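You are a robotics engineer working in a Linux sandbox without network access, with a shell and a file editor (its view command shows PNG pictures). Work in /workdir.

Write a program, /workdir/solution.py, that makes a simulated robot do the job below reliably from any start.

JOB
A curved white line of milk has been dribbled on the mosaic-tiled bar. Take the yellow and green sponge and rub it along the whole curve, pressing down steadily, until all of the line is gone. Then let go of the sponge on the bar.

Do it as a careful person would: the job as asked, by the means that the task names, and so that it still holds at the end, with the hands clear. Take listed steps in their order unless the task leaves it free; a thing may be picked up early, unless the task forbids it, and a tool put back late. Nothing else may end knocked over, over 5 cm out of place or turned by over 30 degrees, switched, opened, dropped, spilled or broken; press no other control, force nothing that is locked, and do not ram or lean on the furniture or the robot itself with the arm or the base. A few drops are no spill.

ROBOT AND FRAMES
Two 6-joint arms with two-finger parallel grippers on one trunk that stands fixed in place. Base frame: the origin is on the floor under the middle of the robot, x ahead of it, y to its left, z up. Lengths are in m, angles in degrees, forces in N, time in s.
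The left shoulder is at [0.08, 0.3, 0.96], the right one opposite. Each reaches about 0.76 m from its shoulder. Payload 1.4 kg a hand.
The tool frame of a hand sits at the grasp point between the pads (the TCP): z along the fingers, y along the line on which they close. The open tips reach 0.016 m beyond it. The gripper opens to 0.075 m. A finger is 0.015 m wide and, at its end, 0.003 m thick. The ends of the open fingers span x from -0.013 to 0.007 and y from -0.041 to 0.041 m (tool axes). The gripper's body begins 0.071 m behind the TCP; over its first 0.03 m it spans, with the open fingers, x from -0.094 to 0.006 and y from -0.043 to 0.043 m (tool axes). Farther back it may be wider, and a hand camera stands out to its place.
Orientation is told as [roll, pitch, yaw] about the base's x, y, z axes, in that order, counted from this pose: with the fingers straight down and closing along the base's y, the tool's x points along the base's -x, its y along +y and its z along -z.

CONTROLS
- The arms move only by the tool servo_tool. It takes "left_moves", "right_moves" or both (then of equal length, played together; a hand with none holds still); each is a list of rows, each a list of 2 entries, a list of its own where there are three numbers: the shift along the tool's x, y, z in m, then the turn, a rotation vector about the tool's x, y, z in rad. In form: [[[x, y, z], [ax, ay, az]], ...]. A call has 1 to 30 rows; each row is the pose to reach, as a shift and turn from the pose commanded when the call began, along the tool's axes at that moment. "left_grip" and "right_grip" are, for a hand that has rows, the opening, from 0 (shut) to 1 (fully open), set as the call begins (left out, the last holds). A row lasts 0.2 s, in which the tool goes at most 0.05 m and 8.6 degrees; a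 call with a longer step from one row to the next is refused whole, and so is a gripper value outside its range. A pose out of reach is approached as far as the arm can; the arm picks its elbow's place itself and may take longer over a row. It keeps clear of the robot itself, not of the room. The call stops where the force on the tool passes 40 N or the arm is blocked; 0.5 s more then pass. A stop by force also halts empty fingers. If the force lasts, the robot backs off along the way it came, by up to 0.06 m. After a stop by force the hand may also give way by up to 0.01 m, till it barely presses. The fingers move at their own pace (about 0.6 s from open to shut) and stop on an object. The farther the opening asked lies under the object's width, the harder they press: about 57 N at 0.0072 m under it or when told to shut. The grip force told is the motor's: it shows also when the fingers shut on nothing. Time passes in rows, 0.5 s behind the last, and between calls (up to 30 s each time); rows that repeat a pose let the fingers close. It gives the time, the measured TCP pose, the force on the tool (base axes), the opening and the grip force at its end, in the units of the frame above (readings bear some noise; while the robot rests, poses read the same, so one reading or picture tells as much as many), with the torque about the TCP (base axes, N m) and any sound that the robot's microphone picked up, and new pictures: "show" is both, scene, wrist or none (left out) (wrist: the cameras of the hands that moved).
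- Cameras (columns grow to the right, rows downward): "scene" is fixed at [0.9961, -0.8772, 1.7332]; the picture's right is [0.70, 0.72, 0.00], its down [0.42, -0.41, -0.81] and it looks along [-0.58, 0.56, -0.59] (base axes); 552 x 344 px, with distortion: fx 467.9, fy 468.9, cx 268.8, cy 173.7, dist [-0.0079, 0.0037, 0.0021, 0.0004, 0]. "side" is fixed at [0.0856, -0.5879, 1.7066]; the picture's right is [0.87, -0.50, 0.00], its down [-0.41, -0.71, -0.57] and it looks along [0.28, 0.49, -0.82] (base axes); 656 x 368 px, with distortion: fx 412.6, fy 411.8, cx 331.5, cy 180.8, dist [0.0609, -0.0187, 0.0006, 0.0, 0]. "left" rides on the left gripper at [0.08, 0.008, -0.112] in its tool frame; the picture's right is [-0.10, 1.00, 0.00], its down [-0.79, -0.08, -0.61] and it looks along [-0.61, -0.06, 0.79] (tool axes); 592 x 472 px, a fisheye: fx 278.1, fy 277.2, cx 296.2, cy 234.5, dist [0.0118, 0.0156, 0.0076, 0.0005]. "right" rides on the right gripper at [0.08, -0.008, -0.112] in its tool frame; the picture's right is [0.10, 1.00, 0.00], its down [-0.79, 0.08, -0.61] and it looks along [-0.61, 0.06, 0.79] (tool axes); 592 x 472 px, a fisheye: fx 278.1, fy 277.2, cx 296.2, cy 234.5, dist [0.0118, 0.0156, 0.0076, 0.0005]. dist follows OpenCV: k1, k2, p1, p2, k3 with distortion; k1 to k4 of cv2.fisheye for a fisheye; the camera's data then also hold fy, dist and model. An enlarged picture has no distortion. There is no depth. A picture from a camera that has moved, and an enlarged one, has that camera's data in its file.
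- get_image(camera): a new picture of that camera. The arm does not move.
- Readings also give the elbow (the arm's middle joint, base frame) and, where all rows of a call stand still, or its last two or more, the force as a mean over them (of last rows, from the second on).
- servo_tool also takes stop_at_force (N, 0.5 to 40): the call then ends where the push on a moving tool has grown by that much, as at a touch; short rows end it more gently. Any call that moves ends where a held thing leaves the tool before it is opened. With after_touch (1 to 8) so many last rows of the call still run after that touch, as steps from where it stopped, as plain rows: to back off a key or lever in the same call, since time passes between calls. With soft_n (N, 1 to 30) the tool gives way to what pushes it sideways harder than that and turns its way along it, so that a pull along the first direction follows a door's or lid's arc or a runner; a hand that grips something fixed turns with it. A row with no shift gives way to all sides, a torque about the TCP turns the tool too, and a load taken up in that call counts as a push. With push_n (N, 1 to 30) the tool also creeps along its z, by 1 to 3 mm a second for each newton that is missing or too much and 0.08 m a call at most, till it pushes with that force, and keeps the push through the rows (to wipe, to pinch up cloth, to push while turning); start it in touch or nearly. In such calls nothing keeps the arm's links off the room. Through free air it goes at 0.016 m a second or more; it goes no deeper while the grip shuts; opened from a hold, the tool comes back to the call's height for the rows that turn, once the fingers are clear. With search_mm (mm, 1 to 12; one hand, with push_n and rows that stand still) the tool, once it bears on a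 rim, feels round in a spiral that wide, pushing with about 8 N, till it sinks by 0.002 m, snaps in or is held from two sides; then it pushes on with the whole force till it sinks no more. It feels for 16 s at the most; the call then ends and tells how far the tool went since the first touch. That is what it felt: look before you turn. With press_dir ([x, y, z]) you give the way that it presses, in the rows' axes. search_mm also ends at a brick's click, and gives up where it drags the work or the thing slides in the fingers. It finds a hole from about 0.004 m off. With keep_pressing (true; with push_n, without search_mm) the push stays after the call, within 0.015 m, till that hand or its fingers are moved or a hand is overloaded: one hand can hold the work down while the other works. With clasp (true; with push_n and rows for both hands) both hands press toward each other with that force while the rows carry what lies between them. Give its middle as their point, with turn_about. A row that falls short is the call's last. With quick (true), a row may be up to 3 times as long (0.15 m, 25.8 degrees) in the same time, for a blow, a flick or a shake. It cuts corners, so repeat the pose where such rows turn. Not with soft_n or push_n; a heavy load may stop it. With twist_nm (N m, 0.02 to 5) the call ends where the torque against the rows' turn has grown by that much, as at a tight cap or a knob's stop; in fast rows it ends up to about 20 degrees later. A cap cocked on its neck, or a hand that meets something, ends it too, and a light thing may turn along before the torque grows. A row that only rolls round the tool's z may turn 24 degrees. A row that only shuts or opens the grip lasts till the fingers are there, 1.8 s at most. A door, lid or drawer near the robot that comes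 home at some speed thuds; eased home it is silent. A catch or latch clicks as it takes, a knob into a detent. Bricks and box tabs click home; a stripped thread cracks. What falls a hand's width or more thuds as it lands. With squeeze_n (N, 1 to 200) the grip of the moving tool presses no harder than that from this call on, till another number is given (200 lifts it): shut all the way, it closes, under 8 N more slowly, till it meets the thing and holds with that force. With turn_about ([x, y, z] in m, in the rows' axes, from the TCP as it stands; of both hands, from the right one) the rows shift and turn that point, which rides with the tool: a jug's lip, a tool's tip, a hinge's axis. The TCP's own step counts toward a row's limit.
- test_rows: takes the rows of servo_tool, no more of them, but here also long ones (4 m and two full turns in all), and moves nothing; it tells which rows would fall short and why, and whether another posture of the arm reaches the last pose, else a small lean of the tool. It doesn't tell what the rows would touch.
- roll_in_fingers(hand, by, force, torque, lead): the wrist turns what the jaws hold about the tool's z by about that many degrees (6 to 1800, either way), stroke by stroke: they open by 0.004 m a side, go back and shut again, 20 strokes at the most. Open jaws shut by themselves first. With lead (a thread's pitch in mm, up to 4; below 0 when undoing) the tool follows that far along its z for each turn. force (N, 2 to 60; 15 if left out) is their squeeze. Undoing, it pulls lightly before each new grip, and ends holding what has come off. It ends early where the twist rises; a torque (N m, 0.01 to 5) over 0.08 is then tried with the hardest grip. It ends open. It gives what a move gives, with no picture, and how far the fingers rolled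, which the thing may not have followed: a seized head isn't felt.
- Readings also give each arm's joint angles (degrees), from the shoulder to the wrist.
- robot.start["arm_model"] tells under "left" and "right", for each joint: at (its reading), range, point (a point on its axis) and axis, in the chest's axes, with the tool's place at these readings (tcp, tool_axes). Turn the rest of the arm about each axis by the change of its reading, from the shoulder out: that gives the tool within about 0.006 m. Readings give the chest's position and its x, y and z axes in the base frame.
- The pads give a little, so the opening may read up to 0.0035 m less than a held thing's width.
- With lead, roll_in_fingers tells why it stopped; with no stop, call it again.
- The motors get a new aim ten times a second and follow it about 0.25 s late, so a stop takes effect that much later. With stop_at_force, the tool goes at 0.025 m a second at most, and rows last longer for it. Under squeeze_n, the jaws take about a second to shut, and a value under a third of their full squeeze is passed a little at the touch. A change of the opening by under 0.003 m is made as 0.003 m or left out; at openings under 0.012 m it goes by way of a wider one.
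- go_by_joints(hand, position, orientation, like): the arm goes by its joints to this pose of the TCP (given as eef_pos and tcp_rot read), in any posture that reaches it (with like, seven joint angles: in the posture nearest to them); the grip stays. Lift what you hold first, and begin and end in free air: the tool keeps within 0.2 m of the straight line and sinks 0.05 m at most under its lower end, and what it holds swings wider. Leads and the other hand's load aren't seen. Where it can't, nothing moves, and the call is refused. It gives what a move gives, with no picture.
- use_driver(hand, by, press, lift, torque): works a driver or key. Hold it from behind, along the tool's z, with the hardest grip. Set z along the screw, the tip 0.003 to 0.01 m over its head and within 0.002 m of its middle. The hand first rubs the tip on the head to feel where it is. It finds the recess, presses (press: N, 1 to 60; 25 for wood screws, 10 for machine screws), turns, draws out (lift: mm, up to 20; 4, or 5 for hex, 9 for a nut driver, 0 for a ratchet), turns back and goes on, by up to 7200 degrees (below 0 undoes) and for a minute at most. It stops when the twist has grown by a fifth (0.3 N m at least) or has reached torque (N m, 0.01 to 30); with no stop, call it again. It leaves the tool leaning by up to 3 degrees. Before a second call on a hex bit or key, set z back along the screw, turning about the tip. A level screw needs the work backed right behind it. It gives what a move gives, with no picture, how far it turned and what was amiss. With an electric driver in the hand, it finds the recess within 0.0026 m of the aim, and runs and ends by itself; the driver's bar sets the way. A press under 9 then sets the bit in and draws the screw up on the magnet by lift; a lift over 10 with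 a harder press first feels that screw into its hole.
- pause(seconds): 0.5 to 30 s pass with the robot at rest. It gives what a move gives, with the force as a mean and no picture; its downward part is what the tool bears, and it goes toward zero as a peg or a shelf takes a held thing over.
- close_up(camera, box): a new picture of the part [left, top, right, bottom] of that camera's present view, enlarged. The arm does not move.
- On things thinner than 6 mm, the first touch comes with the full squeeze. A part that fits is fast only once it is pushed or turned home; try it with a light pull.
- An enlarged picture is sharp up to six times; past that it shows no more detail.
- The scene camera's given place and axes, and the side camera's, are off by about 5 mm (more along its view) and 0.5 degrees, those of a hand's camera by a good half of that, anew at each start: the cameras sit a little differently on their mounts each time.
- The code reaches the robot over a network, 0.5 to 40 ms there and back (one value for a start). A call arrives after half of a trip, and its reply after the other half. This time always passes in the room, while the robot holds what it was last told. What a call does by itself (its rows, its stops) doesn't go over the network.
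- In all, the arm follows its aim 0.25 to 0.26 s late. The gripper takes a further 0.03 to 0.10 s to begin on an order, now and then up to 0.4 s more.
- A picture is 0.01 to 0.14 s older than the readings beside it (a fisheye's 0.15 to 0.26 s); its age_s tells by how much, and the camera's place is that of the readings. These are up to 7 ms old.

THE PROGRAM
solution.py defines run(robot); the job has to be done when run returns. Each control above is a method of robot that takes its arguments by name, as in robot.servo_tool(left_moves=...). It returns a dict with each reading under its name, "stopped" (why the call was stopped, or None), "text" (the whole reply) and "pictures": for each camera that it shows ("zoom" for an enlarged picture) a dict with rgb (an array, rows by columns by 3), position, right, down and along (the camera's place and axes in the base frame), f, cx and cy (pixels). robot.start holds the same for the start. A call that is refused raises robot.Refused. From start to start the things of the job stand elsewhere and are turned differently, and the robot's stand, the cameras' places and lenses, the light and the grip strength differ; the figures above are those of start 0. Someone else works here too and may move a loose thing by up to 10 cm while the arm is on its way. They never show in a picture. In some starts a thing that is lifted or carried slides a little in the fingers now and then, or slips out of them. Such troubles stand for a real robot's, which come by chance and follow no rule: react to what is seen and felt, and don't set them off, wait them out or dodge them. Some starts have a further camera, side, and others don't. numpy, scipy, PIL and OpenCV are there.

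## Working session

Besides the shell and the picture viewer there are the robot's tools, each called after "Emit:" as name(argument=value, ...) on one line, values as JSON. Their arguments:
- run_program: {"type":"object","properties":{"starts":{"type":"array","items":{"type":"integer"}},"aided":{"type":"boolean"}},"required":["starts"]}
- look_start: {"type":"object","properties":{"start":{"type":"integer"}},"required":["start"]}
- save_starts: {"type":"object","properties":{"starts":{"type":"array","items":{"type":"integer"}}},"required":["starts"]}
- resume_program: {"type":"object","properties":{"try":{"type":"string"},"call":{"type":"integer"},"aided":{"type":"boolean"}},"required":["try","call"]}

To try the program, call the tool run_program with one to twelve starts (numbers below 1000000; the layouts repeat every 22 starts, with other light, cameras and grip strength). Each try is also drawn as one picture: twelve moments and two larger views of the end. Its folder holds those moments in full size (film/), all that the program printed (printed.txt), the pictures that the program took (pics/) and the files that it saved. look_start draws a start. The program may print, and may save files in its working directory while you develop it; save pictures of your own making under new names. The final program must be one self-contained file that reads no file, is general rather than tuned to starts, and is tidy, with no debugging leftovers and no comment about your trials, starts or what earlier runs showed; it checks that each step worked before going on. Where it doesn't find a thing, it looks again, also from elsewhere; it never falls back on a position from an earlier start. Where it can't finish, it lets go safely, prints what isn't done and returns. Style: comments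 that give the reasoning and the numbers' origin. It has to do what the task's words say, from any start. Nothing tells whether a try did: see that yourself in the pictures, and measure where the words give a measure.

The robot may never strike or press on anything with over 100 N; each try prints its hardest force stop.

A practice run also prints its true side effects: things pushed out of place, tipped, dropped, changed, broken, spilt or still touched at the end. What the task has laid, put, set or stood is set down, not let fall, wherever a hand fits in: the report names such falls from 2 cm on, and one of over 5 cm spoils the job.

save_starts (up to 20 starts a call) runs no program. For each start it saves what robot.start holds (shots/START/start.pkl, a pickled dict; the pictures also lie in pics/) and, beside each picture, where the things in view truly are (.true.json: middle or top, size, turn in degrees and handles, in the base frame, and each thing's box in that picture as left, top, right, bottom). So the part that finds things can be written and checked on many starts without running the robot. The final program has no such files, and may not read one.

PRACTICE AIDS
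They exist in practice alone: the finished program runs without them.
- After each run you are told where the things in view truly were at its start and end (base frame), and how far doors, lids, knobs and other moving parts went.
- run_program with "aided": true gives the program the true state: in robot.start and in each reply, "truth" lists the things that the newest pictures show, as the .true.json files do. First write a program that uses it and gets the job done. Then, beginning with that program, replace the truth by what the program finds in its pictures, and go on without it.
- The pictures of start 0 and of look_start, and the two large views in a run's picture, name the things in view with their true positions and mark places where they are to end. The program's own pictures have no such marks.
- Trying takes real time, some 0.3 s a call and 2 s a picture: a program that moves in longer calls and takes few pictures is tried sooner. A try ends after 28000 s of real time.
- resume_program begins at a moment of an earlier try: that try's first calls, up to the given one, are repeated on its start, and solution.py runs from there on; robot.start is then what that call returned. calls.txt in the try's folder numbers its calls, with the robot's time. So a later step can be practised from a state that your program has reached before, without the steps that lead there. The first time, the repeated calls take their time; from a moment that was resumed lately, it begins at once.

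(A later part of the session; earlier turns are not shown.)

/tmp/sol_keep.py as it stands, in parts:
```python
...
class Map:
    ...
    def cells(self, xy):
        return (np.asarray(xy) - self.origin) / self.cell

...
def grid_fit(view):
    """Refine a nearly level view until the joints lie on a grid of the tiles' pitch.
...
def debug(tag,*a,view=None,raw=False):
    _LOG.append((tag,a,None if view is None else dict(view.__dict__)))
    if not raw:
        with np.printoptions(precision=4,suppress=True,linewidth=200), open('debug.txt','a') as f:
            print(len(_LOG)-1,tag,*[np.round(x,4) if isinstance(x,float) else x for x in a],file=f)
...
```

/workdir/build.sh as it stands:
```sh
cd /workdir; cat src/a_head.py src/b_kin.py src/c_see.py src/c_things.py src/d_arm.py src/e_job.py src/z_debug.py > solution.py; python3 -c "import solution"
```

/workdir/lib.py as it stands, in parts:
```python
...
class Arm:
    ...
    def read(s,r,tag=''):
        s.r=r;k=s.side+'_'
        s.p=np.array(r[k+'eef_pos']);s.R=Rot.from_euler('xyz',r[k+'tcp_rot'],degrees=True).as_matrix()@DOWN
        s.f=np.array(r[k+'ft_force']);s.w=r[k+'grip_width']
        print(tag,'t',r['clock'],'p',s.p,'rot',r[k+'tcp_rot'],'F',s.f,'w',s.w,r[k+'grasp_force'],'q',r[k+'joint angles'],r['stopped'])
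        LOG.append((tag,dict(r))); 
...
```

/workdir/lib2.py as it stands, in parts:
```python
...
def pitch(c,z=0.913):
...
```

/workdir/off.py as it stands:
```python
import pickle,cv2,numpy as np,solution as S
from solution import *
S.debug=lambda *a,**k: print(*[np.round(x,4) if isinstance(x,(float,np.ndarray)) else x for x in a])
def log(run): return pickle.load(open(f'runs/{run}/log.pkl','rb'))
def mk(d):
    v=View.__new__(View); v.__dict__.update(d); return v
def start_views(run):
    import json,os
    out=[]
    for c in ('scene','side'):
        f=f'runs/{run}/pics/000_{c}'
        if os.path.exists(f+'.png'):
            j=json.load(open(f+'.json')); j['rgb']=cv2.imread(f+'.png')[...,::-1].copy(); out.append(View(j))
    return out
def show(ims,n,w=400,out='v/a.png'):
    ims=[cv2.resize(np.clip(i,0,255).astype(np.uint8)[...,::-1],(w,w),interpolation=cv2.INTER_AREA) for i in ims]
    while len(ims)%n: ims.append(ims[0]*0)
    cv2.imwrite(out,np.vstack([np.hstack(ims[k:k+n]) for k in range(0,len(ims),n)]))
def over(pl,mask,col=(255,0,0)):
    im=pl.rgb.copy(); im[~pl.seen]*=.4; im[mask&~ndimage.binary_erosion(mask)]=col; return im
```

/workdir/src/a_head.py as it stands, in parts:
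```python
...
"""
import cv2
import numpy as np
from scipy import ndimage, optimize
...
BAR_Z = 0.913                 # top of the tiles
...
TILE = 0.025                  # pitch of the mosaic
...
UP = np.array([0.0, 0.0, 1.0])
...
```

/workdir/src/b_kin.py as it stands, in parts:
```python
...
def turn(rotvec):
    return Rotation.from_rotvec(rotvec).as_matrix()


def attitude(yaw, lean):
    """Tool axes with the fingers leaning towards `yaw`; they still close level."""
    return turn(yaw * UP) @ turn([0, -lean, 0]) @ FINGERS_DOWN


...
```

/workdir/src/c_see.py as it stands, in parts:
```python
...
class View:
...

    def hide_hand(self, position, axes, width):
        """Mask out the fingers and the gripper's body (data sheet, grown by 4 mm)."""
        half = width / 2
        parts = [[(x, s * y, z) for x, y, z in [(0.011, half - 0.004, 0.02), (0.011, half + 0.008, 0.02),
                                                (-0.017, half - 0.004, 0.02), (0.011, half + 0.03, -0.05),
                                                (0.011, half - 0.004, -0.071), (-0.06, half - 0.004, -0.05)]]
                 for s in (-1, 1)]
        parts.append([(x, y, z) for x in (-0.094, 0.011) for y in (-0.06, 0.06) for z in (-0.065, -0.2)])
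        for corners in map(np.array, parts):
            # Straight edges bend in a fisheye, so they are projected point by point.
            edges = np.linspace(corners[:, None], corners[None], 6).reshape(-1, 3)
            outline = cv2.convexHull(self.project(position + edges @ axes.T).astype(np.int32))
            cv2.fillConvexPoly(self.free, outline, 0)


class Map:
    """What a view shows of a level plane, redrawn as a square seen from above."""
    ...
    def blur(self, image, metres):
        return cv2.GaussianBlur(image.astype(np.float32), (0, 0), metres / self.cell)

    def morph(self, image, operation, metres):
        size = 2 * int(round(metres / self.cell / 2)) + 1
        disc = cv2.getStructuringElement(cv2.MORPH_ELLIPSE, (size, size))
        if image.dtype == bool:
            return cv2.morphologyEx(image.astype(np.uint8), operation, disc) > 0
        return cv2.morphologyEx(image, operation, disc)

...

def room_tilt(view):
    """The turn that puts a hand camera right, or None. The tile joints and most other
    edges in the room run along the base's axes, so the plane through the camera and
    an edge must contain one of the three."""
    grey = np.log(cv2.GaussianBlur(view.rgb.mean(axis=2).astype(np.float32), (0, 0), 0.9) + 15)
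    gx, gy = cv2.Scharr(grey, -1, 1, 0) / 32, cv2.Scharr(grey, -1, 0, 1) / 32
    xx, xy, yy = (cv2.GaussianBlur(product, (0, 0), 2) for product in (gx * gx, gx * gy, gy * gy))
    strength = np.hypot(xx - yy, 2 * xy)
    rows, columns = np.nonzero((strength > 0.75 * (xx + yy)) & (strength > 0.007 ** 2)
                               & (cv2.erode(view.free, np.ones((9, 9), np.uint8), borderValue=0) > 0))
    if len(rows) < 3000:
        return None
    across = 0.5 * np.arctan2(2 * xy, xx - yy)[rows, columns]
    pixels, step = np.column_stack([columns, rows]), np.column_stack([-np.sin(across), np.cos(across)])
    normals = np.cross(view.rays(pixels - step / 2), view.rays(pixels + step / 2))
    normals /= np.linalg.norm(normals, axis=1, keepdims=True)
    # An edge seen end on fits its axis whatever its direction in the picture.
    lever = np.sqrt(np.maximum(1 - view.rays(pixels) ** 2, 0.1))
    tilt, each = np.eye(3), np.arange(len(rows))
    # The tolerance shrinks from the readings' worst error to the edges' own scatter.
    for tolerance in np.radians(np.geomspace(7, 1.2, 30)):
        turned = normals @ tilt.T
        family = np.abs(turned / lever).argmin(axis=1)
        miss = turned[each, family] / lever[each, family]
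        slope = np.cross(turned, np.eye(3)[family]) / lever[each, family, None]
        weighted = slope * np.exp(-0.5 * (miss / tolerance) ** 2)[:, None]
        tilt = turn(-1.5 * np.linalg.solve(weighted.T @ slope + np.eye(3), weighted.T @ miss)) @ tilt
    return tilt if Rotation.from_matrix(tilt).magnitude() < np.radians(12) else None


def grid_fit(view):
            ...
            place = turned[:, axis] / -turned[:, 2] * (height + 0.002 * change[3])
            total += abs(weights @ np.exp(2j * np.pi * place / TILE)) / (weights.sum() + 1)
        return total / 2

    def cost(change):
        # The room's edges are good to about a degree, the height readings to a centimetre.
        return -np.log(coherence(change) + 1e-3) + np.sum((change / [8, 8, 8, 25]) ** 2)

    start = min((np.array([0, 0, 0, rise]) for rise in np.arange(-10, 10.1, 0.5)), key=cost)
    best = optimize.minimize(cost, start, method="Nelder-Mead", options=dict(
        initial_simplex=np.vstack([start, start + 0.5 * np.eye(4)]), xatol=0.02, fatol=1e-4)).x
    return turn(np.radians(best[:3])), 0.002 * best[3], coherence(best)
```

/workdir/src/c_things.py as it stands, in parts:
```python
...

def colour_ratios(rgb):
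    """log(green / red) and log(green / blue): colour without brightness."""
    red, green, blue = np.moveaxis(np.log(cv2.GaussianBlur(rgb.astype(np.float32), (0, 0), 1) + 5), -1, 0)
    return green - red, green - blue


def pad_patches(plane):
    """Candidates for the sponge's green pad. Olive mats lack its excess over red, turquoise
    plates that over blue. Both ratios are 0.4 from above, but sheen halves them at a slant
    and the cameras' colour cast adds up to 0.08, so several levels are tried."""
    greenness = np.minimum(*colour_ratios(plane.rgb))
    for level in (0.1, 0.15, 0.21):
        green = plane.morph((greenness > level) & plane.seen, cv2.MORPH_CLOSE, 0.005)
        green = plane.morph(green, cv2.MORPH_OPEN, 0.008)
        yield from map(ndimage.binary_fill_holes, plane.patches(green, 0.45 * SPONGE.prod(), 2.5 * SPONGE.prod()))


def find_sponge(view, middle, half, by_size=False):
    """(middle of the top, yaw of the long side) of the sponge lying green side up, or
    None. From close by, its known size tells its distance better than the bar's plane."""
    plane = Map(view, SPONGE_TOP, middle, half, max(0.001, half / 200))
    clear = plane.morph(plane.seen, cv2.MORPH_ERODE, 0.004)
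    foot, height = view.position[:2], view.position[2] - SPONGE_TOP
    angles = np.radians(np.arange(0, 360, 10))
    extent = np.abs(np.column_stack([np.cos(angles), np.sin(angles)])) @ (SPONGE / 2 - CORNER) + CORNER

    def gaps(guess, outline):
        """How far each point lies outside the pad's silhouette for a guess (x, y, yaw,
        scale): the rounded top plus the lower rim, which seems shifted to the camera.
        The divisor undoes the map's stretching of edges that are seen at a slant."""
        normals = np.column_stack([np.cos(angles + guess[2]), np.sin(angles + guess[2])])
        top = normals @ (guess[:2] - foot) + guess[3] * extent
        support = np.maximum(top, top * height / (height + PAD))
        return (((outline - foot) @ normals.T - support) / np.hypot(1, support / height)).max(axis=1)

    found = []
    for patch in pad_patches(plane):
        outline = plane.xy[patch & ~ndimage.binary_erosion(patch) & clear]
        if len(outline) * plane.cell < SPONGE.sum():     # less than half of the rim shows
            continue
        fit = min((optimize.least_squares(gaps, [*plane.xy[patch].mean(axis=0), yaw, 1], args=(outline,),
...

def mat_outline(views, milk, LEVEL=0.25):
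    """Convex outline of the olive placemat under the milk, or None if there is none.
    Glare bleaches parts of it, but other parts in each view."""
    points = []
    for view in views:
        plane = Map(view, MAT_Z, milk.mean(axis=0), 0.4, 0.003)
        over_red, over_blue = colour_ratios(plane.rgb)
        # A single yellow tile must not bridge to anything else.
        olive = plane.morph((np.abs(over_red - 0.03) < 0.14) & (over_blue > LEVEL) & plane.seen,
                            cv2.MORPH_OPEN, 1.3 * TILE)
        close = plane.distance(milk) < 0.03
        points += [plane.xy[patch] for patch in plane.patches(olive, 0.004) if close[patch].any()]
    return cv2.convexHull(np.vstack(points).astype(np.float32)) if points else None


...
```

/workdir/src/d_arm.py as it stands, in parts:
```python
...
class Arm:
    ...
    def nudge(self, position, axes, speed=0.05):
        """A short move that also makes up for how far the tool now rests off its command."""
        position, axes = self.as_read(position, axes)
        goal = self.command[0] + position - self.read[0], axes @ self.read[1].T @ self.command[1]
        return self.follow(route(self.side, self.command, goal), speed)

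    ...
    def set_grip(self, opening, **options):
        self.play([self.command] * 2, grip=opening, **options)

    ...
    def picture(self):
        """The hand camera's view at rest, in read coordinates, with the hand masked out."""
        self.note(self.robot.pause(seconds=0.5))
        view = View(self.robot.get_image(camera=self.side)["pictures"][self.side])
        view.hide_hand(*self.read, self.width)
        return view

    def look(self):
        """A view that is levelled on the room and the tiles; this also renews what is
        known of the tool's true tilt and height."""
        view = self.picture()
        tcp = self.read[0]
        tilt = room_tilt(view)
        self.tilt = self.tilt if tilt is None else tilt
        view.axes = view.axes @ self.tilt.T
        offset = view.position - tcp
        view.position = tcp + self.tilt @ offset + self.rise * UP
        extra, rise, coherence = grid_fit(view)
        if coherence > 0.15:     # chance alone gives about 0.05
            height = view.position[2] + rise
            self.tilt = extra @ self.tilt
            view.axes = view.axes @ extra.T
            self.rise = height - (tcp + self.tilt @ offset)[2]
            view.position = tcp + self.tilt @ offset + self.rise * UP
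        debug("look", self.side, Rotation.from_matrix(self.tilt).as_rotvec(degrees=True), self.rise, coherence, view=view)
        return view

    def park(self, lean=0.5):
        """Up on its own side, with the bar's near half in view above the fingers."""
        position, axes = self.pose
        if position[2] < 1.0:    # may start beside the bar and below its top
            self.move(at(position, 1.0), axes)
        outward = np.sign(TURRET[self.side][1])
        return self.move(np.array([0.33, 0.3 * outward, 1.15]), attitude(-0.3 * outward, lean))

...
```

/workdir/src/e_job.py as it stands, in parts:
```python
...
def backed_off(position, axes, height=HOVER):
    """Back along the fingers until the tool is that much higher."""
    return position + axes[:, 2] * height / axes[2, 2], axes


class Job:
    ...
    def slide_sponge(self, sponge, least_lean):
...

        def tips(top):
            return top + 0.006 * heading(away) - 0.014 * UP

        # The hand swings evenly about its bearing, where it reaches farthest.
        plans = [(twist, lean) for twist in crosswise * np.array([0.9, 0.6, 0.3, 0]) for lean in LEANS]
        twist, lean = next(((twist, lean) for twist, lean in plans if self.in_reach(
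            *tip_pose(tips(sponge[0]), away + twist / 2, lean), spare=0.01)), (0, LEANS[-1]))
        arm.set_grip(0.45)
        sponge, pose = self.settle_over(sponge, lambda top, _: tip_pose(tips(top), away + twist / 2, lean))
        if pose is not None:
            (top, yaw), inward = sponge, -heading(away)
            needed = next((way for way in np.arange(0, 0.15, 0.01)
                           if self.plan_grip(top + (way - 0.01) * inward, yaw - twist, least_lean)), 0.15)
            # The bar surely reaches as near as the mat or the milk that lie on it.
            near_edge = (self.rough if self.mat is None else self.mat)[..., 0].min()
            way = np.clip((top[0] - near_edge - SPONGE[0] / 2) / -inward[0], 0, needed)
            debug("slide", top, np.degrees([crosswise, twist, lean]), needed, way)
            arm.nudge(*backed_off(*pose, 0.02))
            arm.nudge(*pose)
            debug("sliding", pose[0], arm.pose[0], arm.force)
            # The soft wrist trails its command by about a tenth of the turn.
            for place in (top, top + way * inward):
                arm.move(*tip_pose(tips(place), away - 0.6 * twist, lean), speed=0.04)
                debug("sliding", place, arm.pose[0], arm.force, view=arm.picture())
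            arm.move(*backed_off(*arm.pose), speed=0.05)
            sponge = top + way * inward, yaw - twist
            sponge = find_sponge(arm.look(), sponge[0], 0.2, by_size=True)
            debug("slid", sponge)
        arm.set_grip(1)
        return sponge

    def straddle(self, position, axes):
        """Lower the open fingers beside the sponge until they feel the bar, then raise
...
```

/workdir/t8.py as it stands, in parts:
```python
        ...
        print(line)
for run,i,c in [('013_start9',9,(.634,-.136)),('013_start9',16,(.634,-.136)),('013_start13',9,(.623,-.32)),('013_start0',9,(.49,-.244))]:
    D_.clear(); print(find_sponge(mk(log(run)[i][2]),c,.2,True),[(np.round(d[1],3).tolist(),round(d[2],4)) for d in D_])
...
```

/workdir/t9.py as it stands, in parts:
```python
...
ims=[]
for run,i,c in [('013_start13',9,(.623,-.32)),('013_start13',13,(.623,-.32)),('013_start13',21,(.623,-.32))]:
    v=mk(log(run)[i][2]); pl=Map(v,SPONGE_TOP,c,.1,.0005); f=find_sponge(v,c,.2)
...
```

View /workdir/v/a.png

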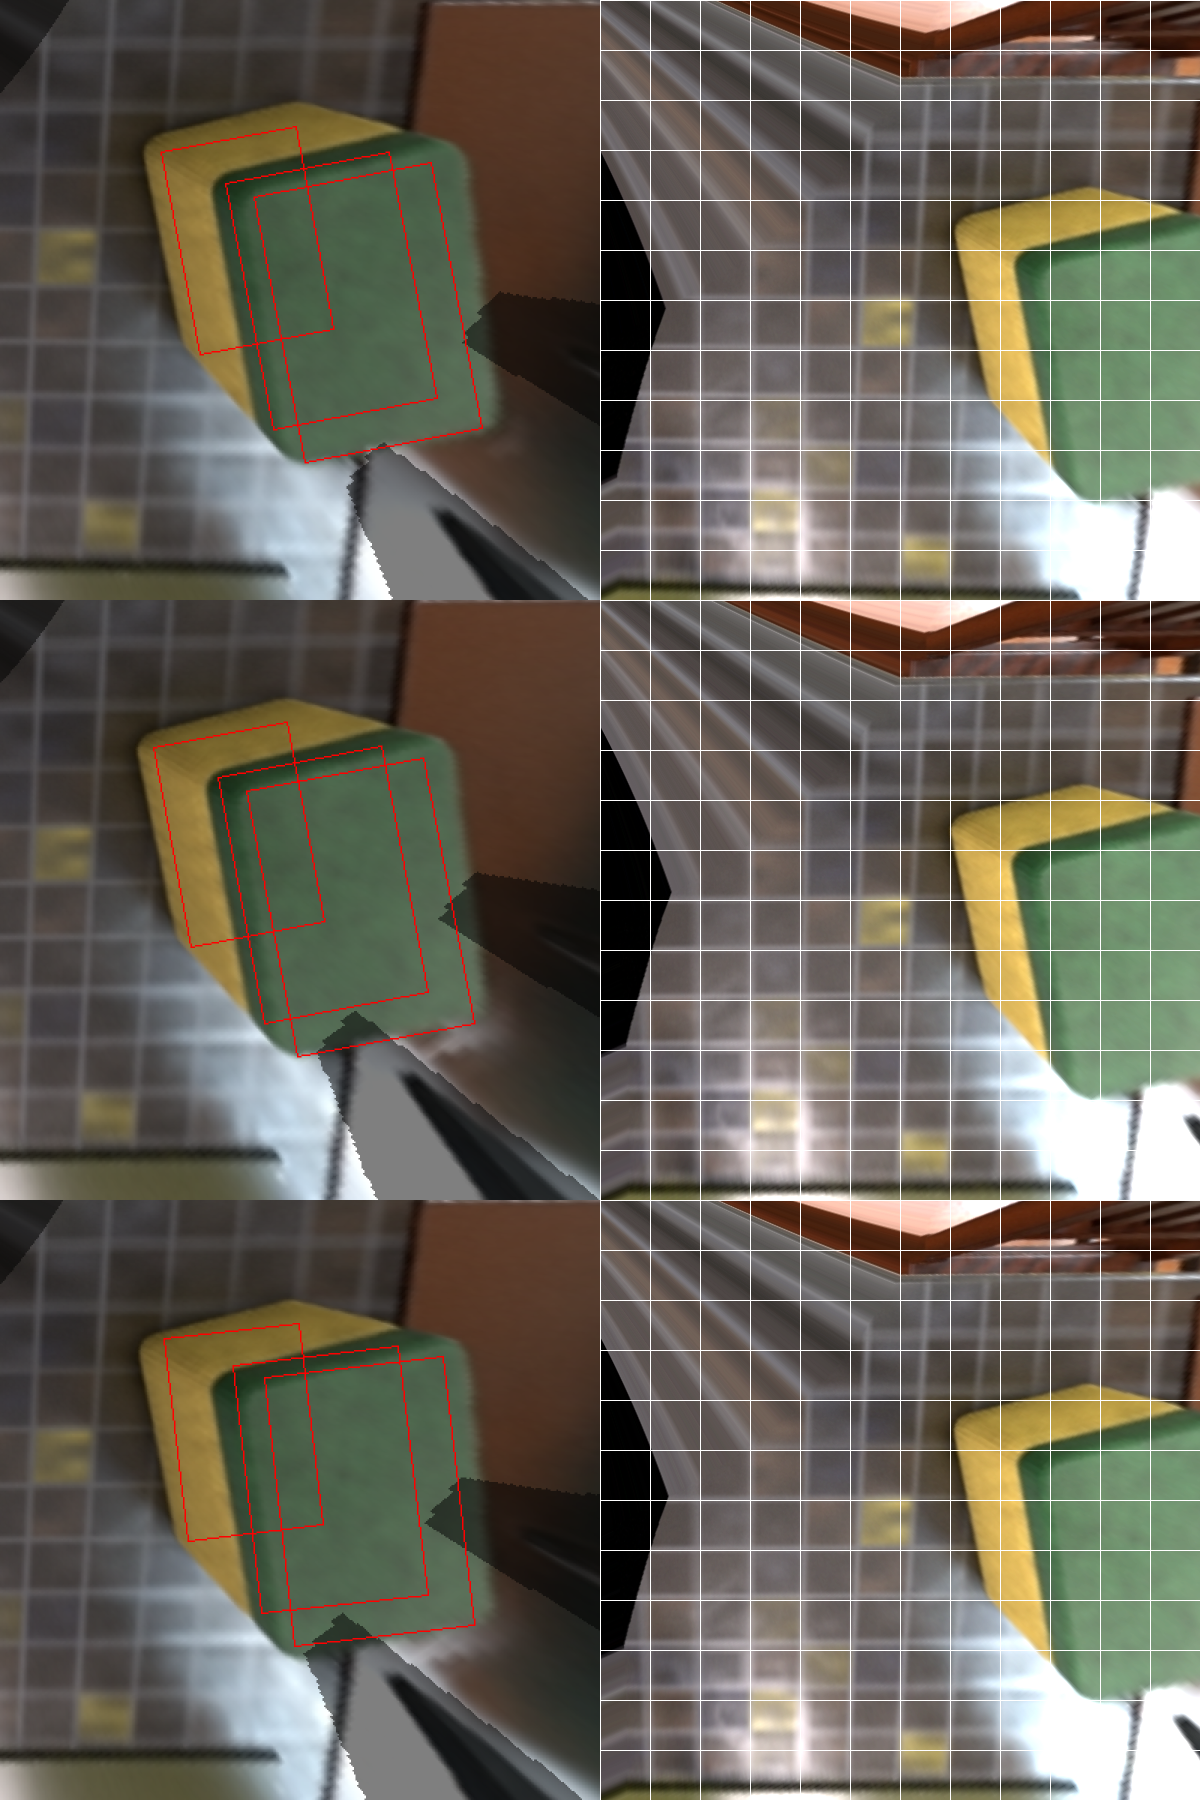

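```bash
cd /workdir; cat > t10.py <<'E'
from off import *
import inspect
src=inspect.getsource(S.grid_fit).replace("    start = min(","    G.update(coh=coherence,plane=plane,fam=families)\n    start = min(")
G={}; exec(src,globals())
ims=[]
for run,i in [('013_start13',9),('013_start13',11),('013_start9',16),('009_start9',62)]:
    v=mk(log(run)[i][2]); print(grid_fit(v)[1:], v.position)
    print([round(G['coh'](np.array([0,0,0,r])),2) for r in range(-8,9)])
    pl=G['plane']; im=pl.rgb.copy()
    for (rays,w),col in zip(G['fam'],((255,0,0),(0,255,255))):
        c=pl.cells(rays[:,:2]+v.position[:2]).round().astype(int); im[c[:,1],c[:,0]]=np.array(col)*(w/.015)[:,None]
    ims.append(im)
show(ims,2,800)
E
python3 t10.py
```

```text
(np.float64(-0.004163703261203549), np.float64(0.2718739165072116)) [ 0.47563298 -0.41714895  1.04820781]
[np.float64(0.18), np.float64(0.19), np.float64(0.17), np.float64(0.16), np.float64(0.17), np.float64(0.19), np.float64(0.2), np.float64(0.22), np.float64(0.24), np.float64(0.23), np.float64(0.21), np.float64(0.18), np.float64(0.14), np.float64(0.1), np.float64(0.09), np.float64(0.08), np.float64(0.08)]
(np.float64(-0.0020397818261430607), np.float64(0.39978848667505995)) [ 0.21863048 -0.35035862  1.19865306]
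[np.float64(0.15), np.float64(0.19), np.float64(0.23), np.float64(0.27), np.float64(0.31), np.float64(0.35), np.float64(0.38), np.float64(0.39), np.float64(0.4), np.float64(0.39), np.float64(0.36), np.float64(0.33), np.float64(0.28), np.float64(0.23), np.float64(0.17), np.float64(0.12), np.float64(0.07)]
(np.float64(-0.0005656896775232343), np.float64(0.38758164949156576)) [ 0.45268829 -0.10483531  1.01229484]
[np.float64(0.11), np.float64(0.13), np.float64(0.14), np.float64(0.14), np.float64(0.14), np.float64(0.21), np.float64(0.3), np.float64(0.36), np.float64(0.39), np.float64(0.37), np.float64(0.33), np.float64(0.28), np.float64(0.21), np.float64(0.13), np.float64(0.1), np.float64(0.14), np.float64(0.15)]
(np.float64(0.00075568596669281), np.float64(0.17317878955421767)) [ 0.30698342 -0.23874729  1.08098521]
[np.float64(0.05), np.float64(0.07), np.float64(0.1), np.float64(0.12), np.float64(0.13), np.float64(0.14), np.float64(0.15), np.float64(0.17), np.float64(0.17), np.float64(0.16), np.float64(0.14), np.float64(0.12), np.float64(0.11), np.float64(0.1), np.float64(0.1), np.float64(0.1), np.float64(0.09)]
```

View /workdir/v/a.png

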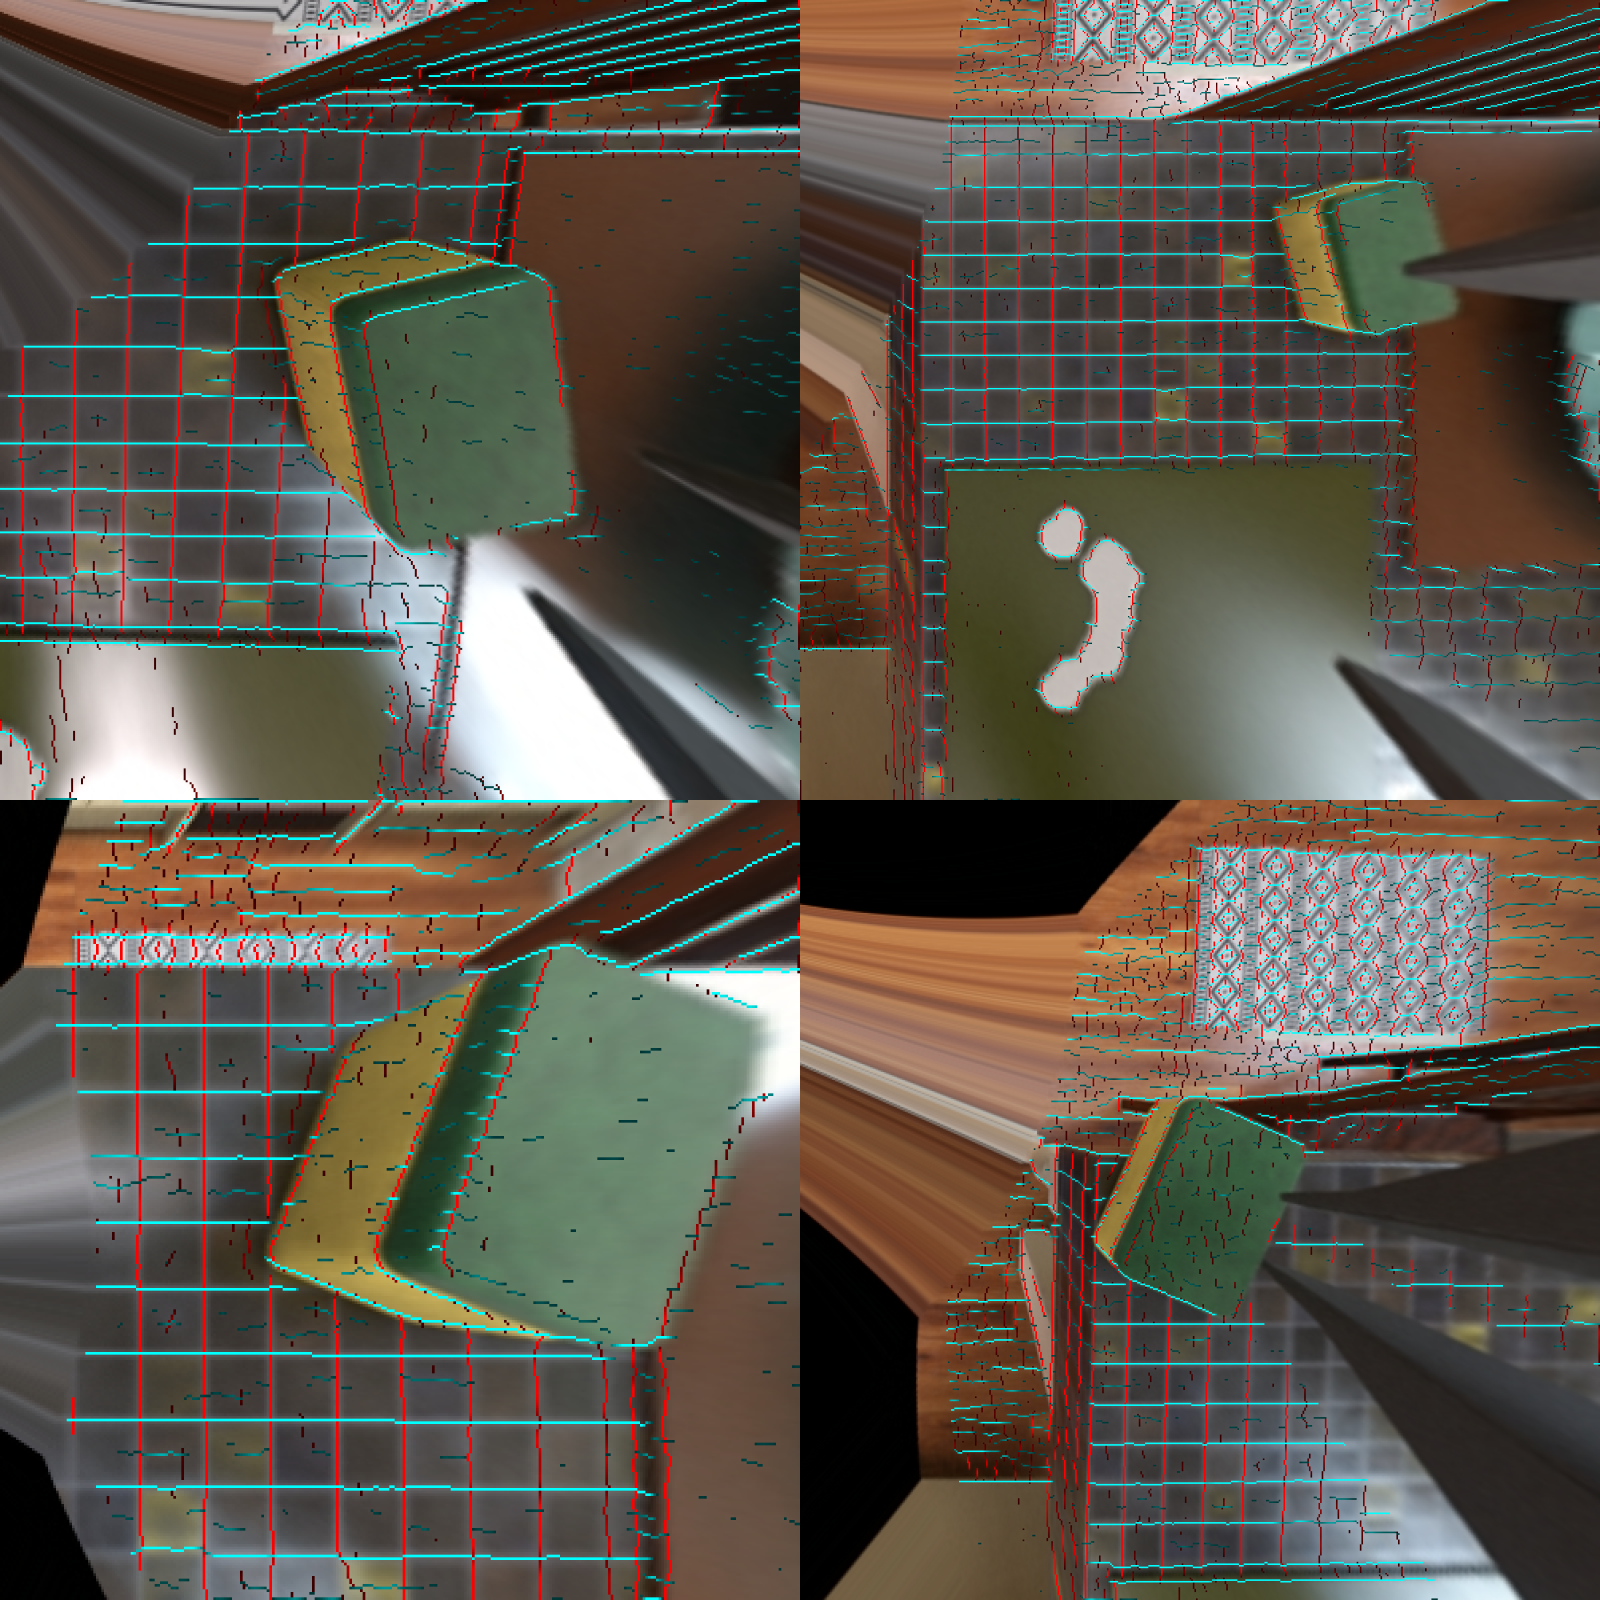

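```bash
cd /workdir; python3 - <<'E'
p='src/c_see.py'; s=open(p).read()
a=s.index('def room_tilt')
s=s[:a]+'''def colour_ratios(rgb):
    """log(green / red) and log(green / blue): colour without brightness."""
    red, green, blue = np.moveaxis(np.log(cv2.GaussianBlur(rgb.astype(np.float32), (0, 0), 1) + 5), -1, 0)
    return green - red, green - blue


def is_tiled(rgb):
    """The mosaic is dark grey; floor, chairs, mats and sponge are coloured, the rug is light."""
    over_red, over_blue = colour_ratios(rgb)
    grey = (np.abs(over_red) < 0.2) & (np.abs(over_blue) < 0.3) & (rgb.min(axis=2) < 170)
    return ndimage.minimum_filter(grey, 7)


def edge_tilt(view, mask):
    """The turn that puts a hand camera right, by the edges in the mask, or None. The
    tile joints and most other edges in the room run along the base's axes, so the plane
    through the camera and an edge must contain one of the three."""
    grey = np.log(cv2.GaussianBlur(view.rgb.mean(axis=2).astype(np.float32), (0, 0), 0.9) + 15)
    gx, gy = cv2.Scharr(grey, -1, 1, 0) / 32, cv2.Scharr(grey, -1, 0, 1) / 32
    xx, xy, yy = (cv2.GaussianBlur(product, (0, 0), 2) for product in (gx * gx, gx * gy, gy * gy))
    strength = np.hypot(xx - yy, 2 * xy)
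    rows, columns = np.nonzero((strength > 0.75 * (xx + yy)) & (strength > 0.007 ** 2) & mask
                               & (cv2.erode(view.free, np.ones((9, 9), np.uint8), borderValue=0) > 0))
    if len(rows) < 1500:
        return None
    across = 0.5 * np.arctan2(2 * xy, xx - yy)[rows, columns]
    pixels, step = np.column_stack([columns, rows]), np.column_stack([-np.sin(across), np.cos(across)])
    normals = np.cross(view.rays(pixels - step / 2), view.rays(pixels + step / 2))
    normals /= np.linalg.norm(normals, axis=1, keepdims=True)
    # An edge seen end on fits its axis whatever its direction in the picture.
    lever = np.sqrt(np.maximum(1 - view.rays(pixels) ** 2, 0.1))
    tilt, each = np.eye(3), np.arange(len(rows))
    # The tolerance shrinks from the readings' worst error to the edges' own scatter.
    for tolerance in np.radians(np.geomspace(7, 1.2, 30)):
        turned = normals @ tilt.T
        family = np.abs(turned / lever).argmin(axis=1)
        miss = turned[each, family] / lever[each, family]
        slope = np.cross(turned, np.eye(3)[family]) / lever[each, family, None]
        weighted = slope * np.exp(-0.5 * (miss / tolerance) ** 2)[:, None]
        tilt = turn(-1.5 * np.linalg.solve(weighted.T @ slope + np.eye(3), weighted.T @ miss)) @ tilt
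    return tilt if Rotation.from_matrix(tilt).magnitude() < np.radians(12) else None


def grid_fit(view):
    """Refine a nearly level view until the joints lie on a grid of the tiles' pitch.
    Returns the joints' coherence (0 to 1), the extra turn and the camera's extra height."""
    height = view.position[2] - BAR_Z
    # The room shows best above the fingers, about 0.3 rad over the picture's middle.
    ray = view.axes[2] - 0.3 * view.axes[1]
    middle = view.position + ray * height / max(-ray[2], 0.5)
    plane = Map(view, BAR_Z, middle, np.clip(1.5 * height, 0.15, 0.3), 0.001)
    grey = plane.blur(np.log(plane.rgb.mean(axis=2) + 15), 0.0015)
    usable = plane.morph(plane.seen, cv2.MORPH_ERODE, 0.008) & is_tiled(plane.rgb)
    families = []
    for axis in (0, 1):
        # Joints are bright ridges; the cap keeps a few strong edges from outvoting them.
        ridge = -cv2.Sobel(grey, -1, 2 - 2 * axis, 2 * axis) / 4
        crest = usable & (ridge > 0.003) & (ridge == ndimage.maximum_filter1d(ridge, 9, axis=1 - axis))
        rays = np.column_stack([plane.xy[crest] - view.position[:2], np.full(crest.sum(), -height)])
        families.append((rays, np.minimum(ridge[crest], 0.015)))

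    def coherence(change):
        """change: a turn in degrees and a rise in units of 2 mm."""
        tilt, total = turn(np.radians(change[:3])), 0
        for axis, (rays, weights) in enumerate(families):
            turned = rays @ tilt.T
            place = turned[:, axis] / -turned[:, 2] * (height + 0.002 * change[3])
            # The 3 keeps less than 0.2 m of joints, which would fit any grid, from counting.
            total += abs(weights @ np.exp(2j * np.pi * place / TILE)) / (weights.sum() + 3)
        return total / 2

    def cost(change):
        # The first guess is good to a degree or two, the height readings to a centimetre.
        return -np.log(coherence(change) + 1e-3) + np.sum((change / [8, 8, 8, 25]) ** 2)

    start = min((np.array([0, 0, 0, rise]) for rise in np.arange(-10, 10.1, 0.5)), key=cost)
    best = optimize.minimize(cost, start, method="Nelder-Mead", options=dict(
        initial_simplex=np.vstack([start, start + 0.5 * np.eye(4)]), xatol=0.02, fatol=1e-4)).x
    return coherence(best), turn(np.radians(best[:3])), 0.002 * best[3]


'''
s=s.replace('''    def hide_hand(''','''    def corrected(self, tilt, rise, pivot):
        """The same picture with its camera turned about a point and raised."""
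        view = copy.copy(self)
        view.axes = self.axes @ tilt.T
        view.position = pivot + tilt @ (self.position - pivot) + rise * UP
        return view

    def hide_hand(''')
open(p,'w').write(s)
p='src/c_things.py'; s=open(p).read()
a=s.index('def colour_ratios'); b=s.index('def pad_patches'); s=s[:a]+s[b:]
s=s.replace('milk, LEVEL=0.25','milk').replace('> LEVEL','> 0.27')
open(p,'w').write(s)
p='src/a_head.py'; s=open(p).read(); s=s.replace('import cv2\n','import copy\n\nimport cv2\n'); open(p,'w').write(s)
p='src/d_arm.py'; s=open(p).read()
a=s.index('        view = self.picture()\n        tcp'); b=s.index('    def park')
s=s[:a]+'''        view, tcp = self.picture(), self.read[0]
        # A chair's slanted back can mislead the room's edges, a small patch of tiles
        # their own, and the last tilt changes with the posture: the grid picks the best.
        guesses = [edge_tilt(view, True), edge_tilt(view, is_tiled(view.rgb)), self.tilt]
        fits = []
        for guess in guesses:
            if guess is not None:
                trial = view.corrected(guess, self.rise, tcp)
                coherence, extra, rise = grid_fit(trial)
                tilt = extra @ guess
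                rise += trial.position[2] - view.corrected(tilt, 0, tcp).position[2]
                fits.append((coherence, tilt, rise))
        coherence, tilt, rise = max(fits, key=lambda fit: fit[0])
        if coherence > 0.2:      # chance alone gives about 0.1
            self.tilt, self.rise = tilt, rise
        debug("raw", tcp, self.tilt, self.rise, view=view, raw=True)
        debug("look", self.side, Rotation.from_matrix(self.tilt).as_rotvec(degrees=True), self.rise, np.array([f[0] for f in fits]), view=view.corrected(self.tilt, self.rise, tcp))
        return view.corrected(self.tilt, self.rise, tcp)

'''+s[b:]
s=s.replace('def park(self, lean=0.5):','def park(self):').replace('attitude(-0.3 * outward, lean)','attitude(-0.3 * outward, 0.68)')
open(p,'w').write(s)
E
sh build.sh; cat > t11.py <<'E'
from off import *
import glob,time
np.set_printoptions(precision=2,suppress=True,linewidth=200)
for run in ['013_start13','013_start9','013_start1','009_start9']:
  prev={}
  for i,(tag,a,d) in enumerate(log(run)):
    if tag!='look' or i>22: continue
    v=mk(d); t=Rotation.from_rotvec(a[1],degrees=True).as_matrix(); raw=v.corrected(t.T,-a[2],v.position); t0=time.time()
    out=''
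    for g in (edge_tilt(raw,True),edge_tilt(raw,is_tiled(raw.rgb)),prev.get(a[0],np.eye(3))):
        if g is None: out+=' | none'; continue
        c,e,r=grid_fit(raw.corrected(g,0,raw.position)); out+=' | %.2f %s %.0f'%(c,Rotation.from_matrix(e@g).as_rotvec(degrees=True).round(1),r*1000)
    prev[a[0]]=t
    print(run,i,a[0][0],a[1].round(1),round(a[2]*1000),out,'%.1fs'%(time.time()-t0))
E
python3 t11.py
```

```text
013_start13 0 r [-0.4  1.  -1.1] 1  | 0.79 [ 0.2  1.5 -0.9] 2 | 0.78 [ 0.1  1.4 -1.1] 2 | 0.78 [ 0.2  1.3 -0.8] -0 0.5s
013_start13 1 l [ 0.7 -0.5  1.7] -1  | 0.56 [ 0.6 -0.4  1.6] 0 | 0.56 [ 0.5 -0.4  1.6] 0 | 0.55 [ 0.3 -0.2  1.3] 1 0.5s
013_start13 3 l [ 1.  -0.8  1.6] -1  | 0.62 [ 0.9 -0.8  1.5] -1 | 0.62 [ 0.8 -0.8  1.4] -2 | 0.62 [ 0.9 -0.9  1.6] -2 0.4s
013_start13 6 r [-1.2  0.8 -1.3] 0  | 0.63 [-1.   0.8 -0.9] -0 | 0.61 [-1.1  1.  -0.9] 1 | 0.62 [-0.8  1.  -0.8] 0 0.4s
013_start13 9 r [-4.   1.  -1.1] 11  | 0.54 [-1.4  2.  -2.2] -0 | 0.65 [ 0.2  2.2 -0.9] -5 | 0.64 [-0.2  1.5 -1.6] -4 0.4s
013_start13 11 r [ 0.4  2.  -1. ] 5  | 0.77 [ 0.3  1.5 -0.9] 0 | 0.29 [3.1 9.7 1.4] 16 | 0.55 [-2.4  1.9 -1.8] 4 0.5s
013_start13 13 r [-4.   1.7 -1.5] 10  | 0.43 [-3.3  1.6 -1.1] 8 | 0.65 [ 0.3  1.8 -0.7] -6 | 0.65 [ 0.1  1.8 -1.1] -6 0.4s
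013_start13 15 r [ 0.3  1.9 -1.1] 4  | 0.78 [ 0.3  1.5 -1. ] 0 | 0.41 [4.2 6.5 1.6] 11 | 0.56 [-2.3  1.9 -2. ] 4 0.5s
013_start13 17 r [-5.   1.6 -1. ] 12  | 0.44 [-3.2  1.7 -1.2] 6 | 0.66 [ 0.1  2.1 -0.8] -7 | 0.67 [-0.   1.8 -1.2] -7 0.4s
013_start13 19 r [ 0.3  2.  -1.1] 6  | 0.77 [ 0.4  1.5 -0.9] 0 | 0.43 [3.4 5.8 1.5] 10 | 0.55 [-2.4  2.  -1.9] 4 0.5s
013_start13 21 r [-4.5  1.6 -1.4] 11  | 0.42 [-3.6  1.7 -0.8] 8 | 0.67 [ 0.2  2.1 -1. ] -7 | 0.67 [-0.1  1.9 -1.2] -6 0.4s
013_start13 22 r [ 0.3  1.9 -1.1] 5  | 0.77 [ 0.3  1.4 -1. ] 0 | 0.77 [ 0.5  1.7 -0.9] 2 | 0.55 [-2.3  1.9 -2. ] 4 0.5s
013_start9 0 r [-2.3  2.  -0.4] 3  | 0.70 [-1.2  2.4 -0.2] 1 | 0.70 [-1.2  2.5 -0.2] 1 | 0.71 [-0.8  1.8 -0.3] -4 0.4s
013_start9 1 l [1.2 4.7 3.3] -6  | 0.60 [1.2 4.3 3.2] -8 | 0.58 [1.  4.4 3.1] -8 | 0.22 [-0.3 -0.1  0.1] -10 0.4s
013_start9 3 l [3.  3.2 3. ] -6  | 0.73 [3.3 3.4 3. ] -5 | 0.57 [5.4 2.9 3.1] 11 | 0.59 [1.6 4.3 1.9] -15 0.4s
013_start9 6 r [-2.1  0.3 -0.7] -3  | 0.57 [-1.9  1.  -0.8] 3 | 0.56 [-2.   1.1 -0.8] 3 | 0.55 [-2.   1.1 -0.8] 4 0.4s
013_start9 9 r [-1.8  1.4 -0.4] 0  | 0.68 [-1.7  1.7 -0.5] 0 | 0.68 [-1.7  1.8 -0.5] 1 | 0.68 [-2.1  1.1 -0.7] -1 0.4s
013_start9 11 r [-1.   2.3 -0.3] -3  | 0.70 [-1.1  2.5 -0.3] 1 | 0.70 [-1.   2.6 -0.1] 1 | 0.70 [-1.4  2.1 -0.5] 0 0.4s
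013_start9 13 r [-1.7  2.1 -1.3] -2  | 0.67 [-1.9  2.4 -1.2] -2 | 0.66 [-1.7  2.6 -0.7] -3 | 0.67 [-1.7  2.5 -0.9] -3 0.4s
013_start9 16 r [-1.4  1.2 -0.6] -2  | 0.64 [-1.3  1.7 -0.5] -1 | 0.64 [-1.2  1.8 -0.6] -1 | 0.63 [-1.1  2.  -0.6] -0 0.3s
013_start9 17 r [-0.8  2.4 -0.2] -4  | 0.69 [-1.1  2.5 -0.2] 1 | 0.69 [-1.   2.6 -0.1] 2 | 0.70 [-1.2  2.1 -0.6] -1 0.5s
013_start9 19 r [-1.5  2.6 -0.7] -4  | 0.65 [-1.5  2.9 -0.6] -3 | 0.65 [-1.5  2.9 -0.4] -3 | 0.67 [-1.5  2.6 -0.7] -4 0.3s
013_start9 20 r [-1.   2.1 -0.4] -3  | 0.69 [-1.1  2.4 -0.3] 1 | 0.69 [-1.   2.4 -0.3] 1 | 0.69 [-1.3  2.5 -0.3] 2 0.4s
013_start9 22 r [-1.3  2.5 -0.5] -4  | 0.64 [-1.5  2.8 -0.7] -3 | 0.65 [-1.5  2.8 -0.7] -3 | 0.66 [-1.5  2.5 -1. ] -4 0.4s
013_start1 0 r [ 0.8 -0.2  0.4] -1  | 0.59 [0.7 0.1 0.2] 3 | 0.58 [0.9 0.1 0.4] 3 | 0.59 [0.5 0.  0. ] 3 0.4s
013_start1 1 l [1.8 3.9 2.2] -2  | 0.34 [2.7 3.9 2.5] -3 | 0.35 [2.2 3.6 2.2] -7 | 0.22 [-0.5  0.6  0.9] -13 0.4s
013_start1 3 l [3.8 2.2 3. ] -13  | 0.40 [4.  2.4 3. ] -11 | 0.40 [4.1 2.4 3.1] -11 | 0.43 [3.9 2.5 2.8] -11 0.6s
013_start1 4 l [ 4.5 -0.1  3. ] -15  | 0.44 [4.8 0.4 3. ] -8 | 0.44 [4.8 0.3 3. ] -9 | 0.40 [3.8 0.9 2.2] -1 0.6s
013_start1 6 l [3.8 1.6 3.3] -17  | 0.38 [4.2 2.1 3. ] -11 | 0.36 [4.1 2.2 2.8] -10 | 0.37 [4.4 2.  3.2] -11 0.7s
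009_start9 0 r [-2.2  2.1 -0.4] 3  | 0.71 [-1.1  2.5 -0.2] 1 | 0.71 [-1.   2.6 -0.1] 1 | 0.71 [-0.8  1.9 -0.3] -4 0.5s
009_start9 1 l [1.1 4.6 3.3] -7  | 0.59 [1.1 4.3 3.2] -9 | 0.58 [1.  4.4 3.1] -8 | 0.21 [-0.2 -0.1  0.1] -11 0.4s
009_start9 3 r [-2.1  1.2 -1.2] 3  | 0.63 [-2.2  1.  -0.9] 2 | 0.60 [-2.2  1.1 -1. ] 3 | 0.60 [-2.1  1.1 -0.8] 2 0.4s
009_start9 6 r [-1.9  1.7 -1.1] -1  | 0.61 [-2.1  2.  -1. ] -1 | 0.61 [-2.3  1.6 -1.3] -2 | 0.61 [-2.4  1.9 -1.3] -1 0.4s
009_start9 14 r [-2.9  2.  -0.2] 4  | 0.65 [-2.4  1.7 -0.7] 2 | 0.64 [-2.2  1.7 -0.6] 1 | 0.64 [-2.3  1.5 -0.9] 0 0.4s
009_start9 22 r [-3.3  2.4 -0. ] 6  | 0.57 [-2.1  1.6 -0.8] -2 | 0.57 [-2.   1.7 -0.7] -2 | 0.56 [-2.2  1.7 -0.8] -2 0.4s
```

```bash
cd /workdir; python3 - <<'E'
p='src/d_arm.py'; s=open(p).read()
a=s.index('        view, tcp = self.picture()'); b=s.index('        if coherence > 0.2')
s=s[:a]+'''        view, tcp = self.picture(), self.read[0]

        def refine(tilt, rise):
            trial = view.corrected(tilt, rise, tcp)
            coherence, extra, higher = grid_fit(trial)
            tilt = extra @ tilt
            return coherence, tilt, trial.position[2] + higher - view.corrected(tilt, 0, tcp).position[2]

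        # A chair's slanted back can mislead the room's edges, a small patch of tiles
        # their own, and the last tilt changes with the posture: the grid picks the best.
        guesses = [edge_tilt(view, True), edge_tilt(view, is_tiled(view.rgb)), self.tilt]
        fits = [refine(guess, self.rise) for guess in guesses if guess is not None]
        coherence, tilt, rise = refine(*max(fits, key=lambda fit: fit[0])[1:])
'''+s[b:]
s=s.replace('coherence > 0.2: ','coherence > 0.25:').replace("np.array([f[0] for f in fits])","coherence")
open(p,'w').write(s)
p='src/e_job.py'; s=open(p).read()
s=s.replace('''        arm.set_grip(0.45)
''','').replace('''            arm.nudge(*backed_off(*pose, 0.02))
''','''            arm.set_grip(0.45)
            arm.nudge(*backed_off(*pose, 0.02))
''').replace('''            sponge = top + way * inward, yaw - twist
            sponge = find_sponge(arm.look(), sponge[0], 0.2, by_size=True)
            debug("slid", sponge)
        arm.set_grip(1)
''','''            arm.set_grip(1)
            sponge = find_sponge(arm.look(), top + way * inward, 0.2, by_size=True)
            debug("slid", sponge)
''')
open(p,'w').write(s)
E
sh build.sh; cat > t12.py <<'E'
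from off import *
import sys
np.set_printoptions(precision=1,suppress=True,linewidth=200)
for run in sys.argv[1:]:
  print(run)
  for tag,a,_ in log(run):
    if tag=='stroke':
        want,way,cmd,read,F,w,done=a
        print((read[0]-want[0])*1000,'along %.1f'%((read[0]-want[0])[:2]@way*1000),Rotation.from_matrix(read[1]@want[1].T).as_rotvec(degrees=True),'cmd',(cmd[0]-want[0])*1000,F,w,done)
E
python3 t12.py 013_start0
```

```text
013_start0
[ 4.2 16.3 -1.6] along 16.3 [ 4.  -1.7  1.2] cmd [-19.7  35.  -18.3] [ -7.5 -10.1   5.8] 0.0377 True
[ 2.  18.9 -0.4] along 15.0 [ 5.1 -1.   1.4] cmd [-39.5  30.2 -24.1] [-2.3 -9.8  7.4] 0.0377 True
[17.6 -0.7 -1.8] along 2.2 [-0.9 -4.3 -1.6] cmd [  0.9 -50.3 -31.5] [ 3.8  9.8 10.9] 0.0377 True
[ 6.8  1.2 -1.8] along -5.4 [-1.  -1.4 -0.9] cmd [-31.9 -33.  -30.8] [6.5 5.9 9.4] 0.0377 True
[ 6.7 21.5 -1.3] along 21.4 [ 3.8 -1.8  0.9] cmd [-19.2  34.2 -17.3] [-2.4 -6.9  8.4] 0.0377 True
[ 3.  24.7 -0.6] along 19.5 [ 5.4 -0.8  1.3] cmd [-38.7  29.3 -23. ] [-0.5 -9.7  8.2] 0.0377 True
[16.3  6.2 -1.8] along -4.8 [-0.5 -3.6 -1.6] cmd [  1.6 -50.8 -32.1] [ 3.3 10.5 11.7] 0.0377 True
[ 8.7  7.2 -2.2] along -11.2 [-0.9 -1.4 -1.1] cmd [-32.  -32.8 -30.9] [4.7 5.  8.1] 0.0377 True
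[ 8.5 28.3 -1.5] along 28.3 [ 4.3 -1.9  1.1] cmd [-19.7  35.  -18.3] [-4.1 -9.3  7. ] 0.0377 True
[ 6.5 30.3 -0.7] along 22.4 [ 5.1 -1.3  1.3] cmd [-39.5  30.2 -24.1] [-1.2 -9.2  7.8] 0.0377 True
[19.5 13.9 -2.2] along -12.2 [-0.1 -4.4 -1.3] cmd [  1.6 -50.8 -32.1] [ 4.6  9.8 10.9] 0.0377 True
[11.4 13.9 -2.7] along -18.0 [-0.6 -1.7 -0.8] cmd [-32.  -32.8 -30.9] [5.9 5.6 8. ] 0.0377 True
[11.6 33.  -1.5] along 32.9 [ 4.1 -2.1  0.7] cmd [-19.2  34.2 -17.3] [ -6.  -11.1   6.3] 0.0377 True
[ 8.8 36.1 -0.6] along 26.2 [ 5.4 -1.1  1.3] cmd [-38.7  29.3 -23. ] [-1.  -9.   7.3] 0.0377 True
[20.3 19.9 -2.4] along -18.1 [-0.2 -4.2 -1.3] cmd [  0.9 -50.3 -31.5] [ 2.9  7.5 11.1] 0.0377 True
[12.8 21.3 -2.8] along -24.4 [-0.4 -1.6 -0.7] cmd [-31.9 -33.  -30.8] [5.5 4.9 8.5] 0.0377 True
```

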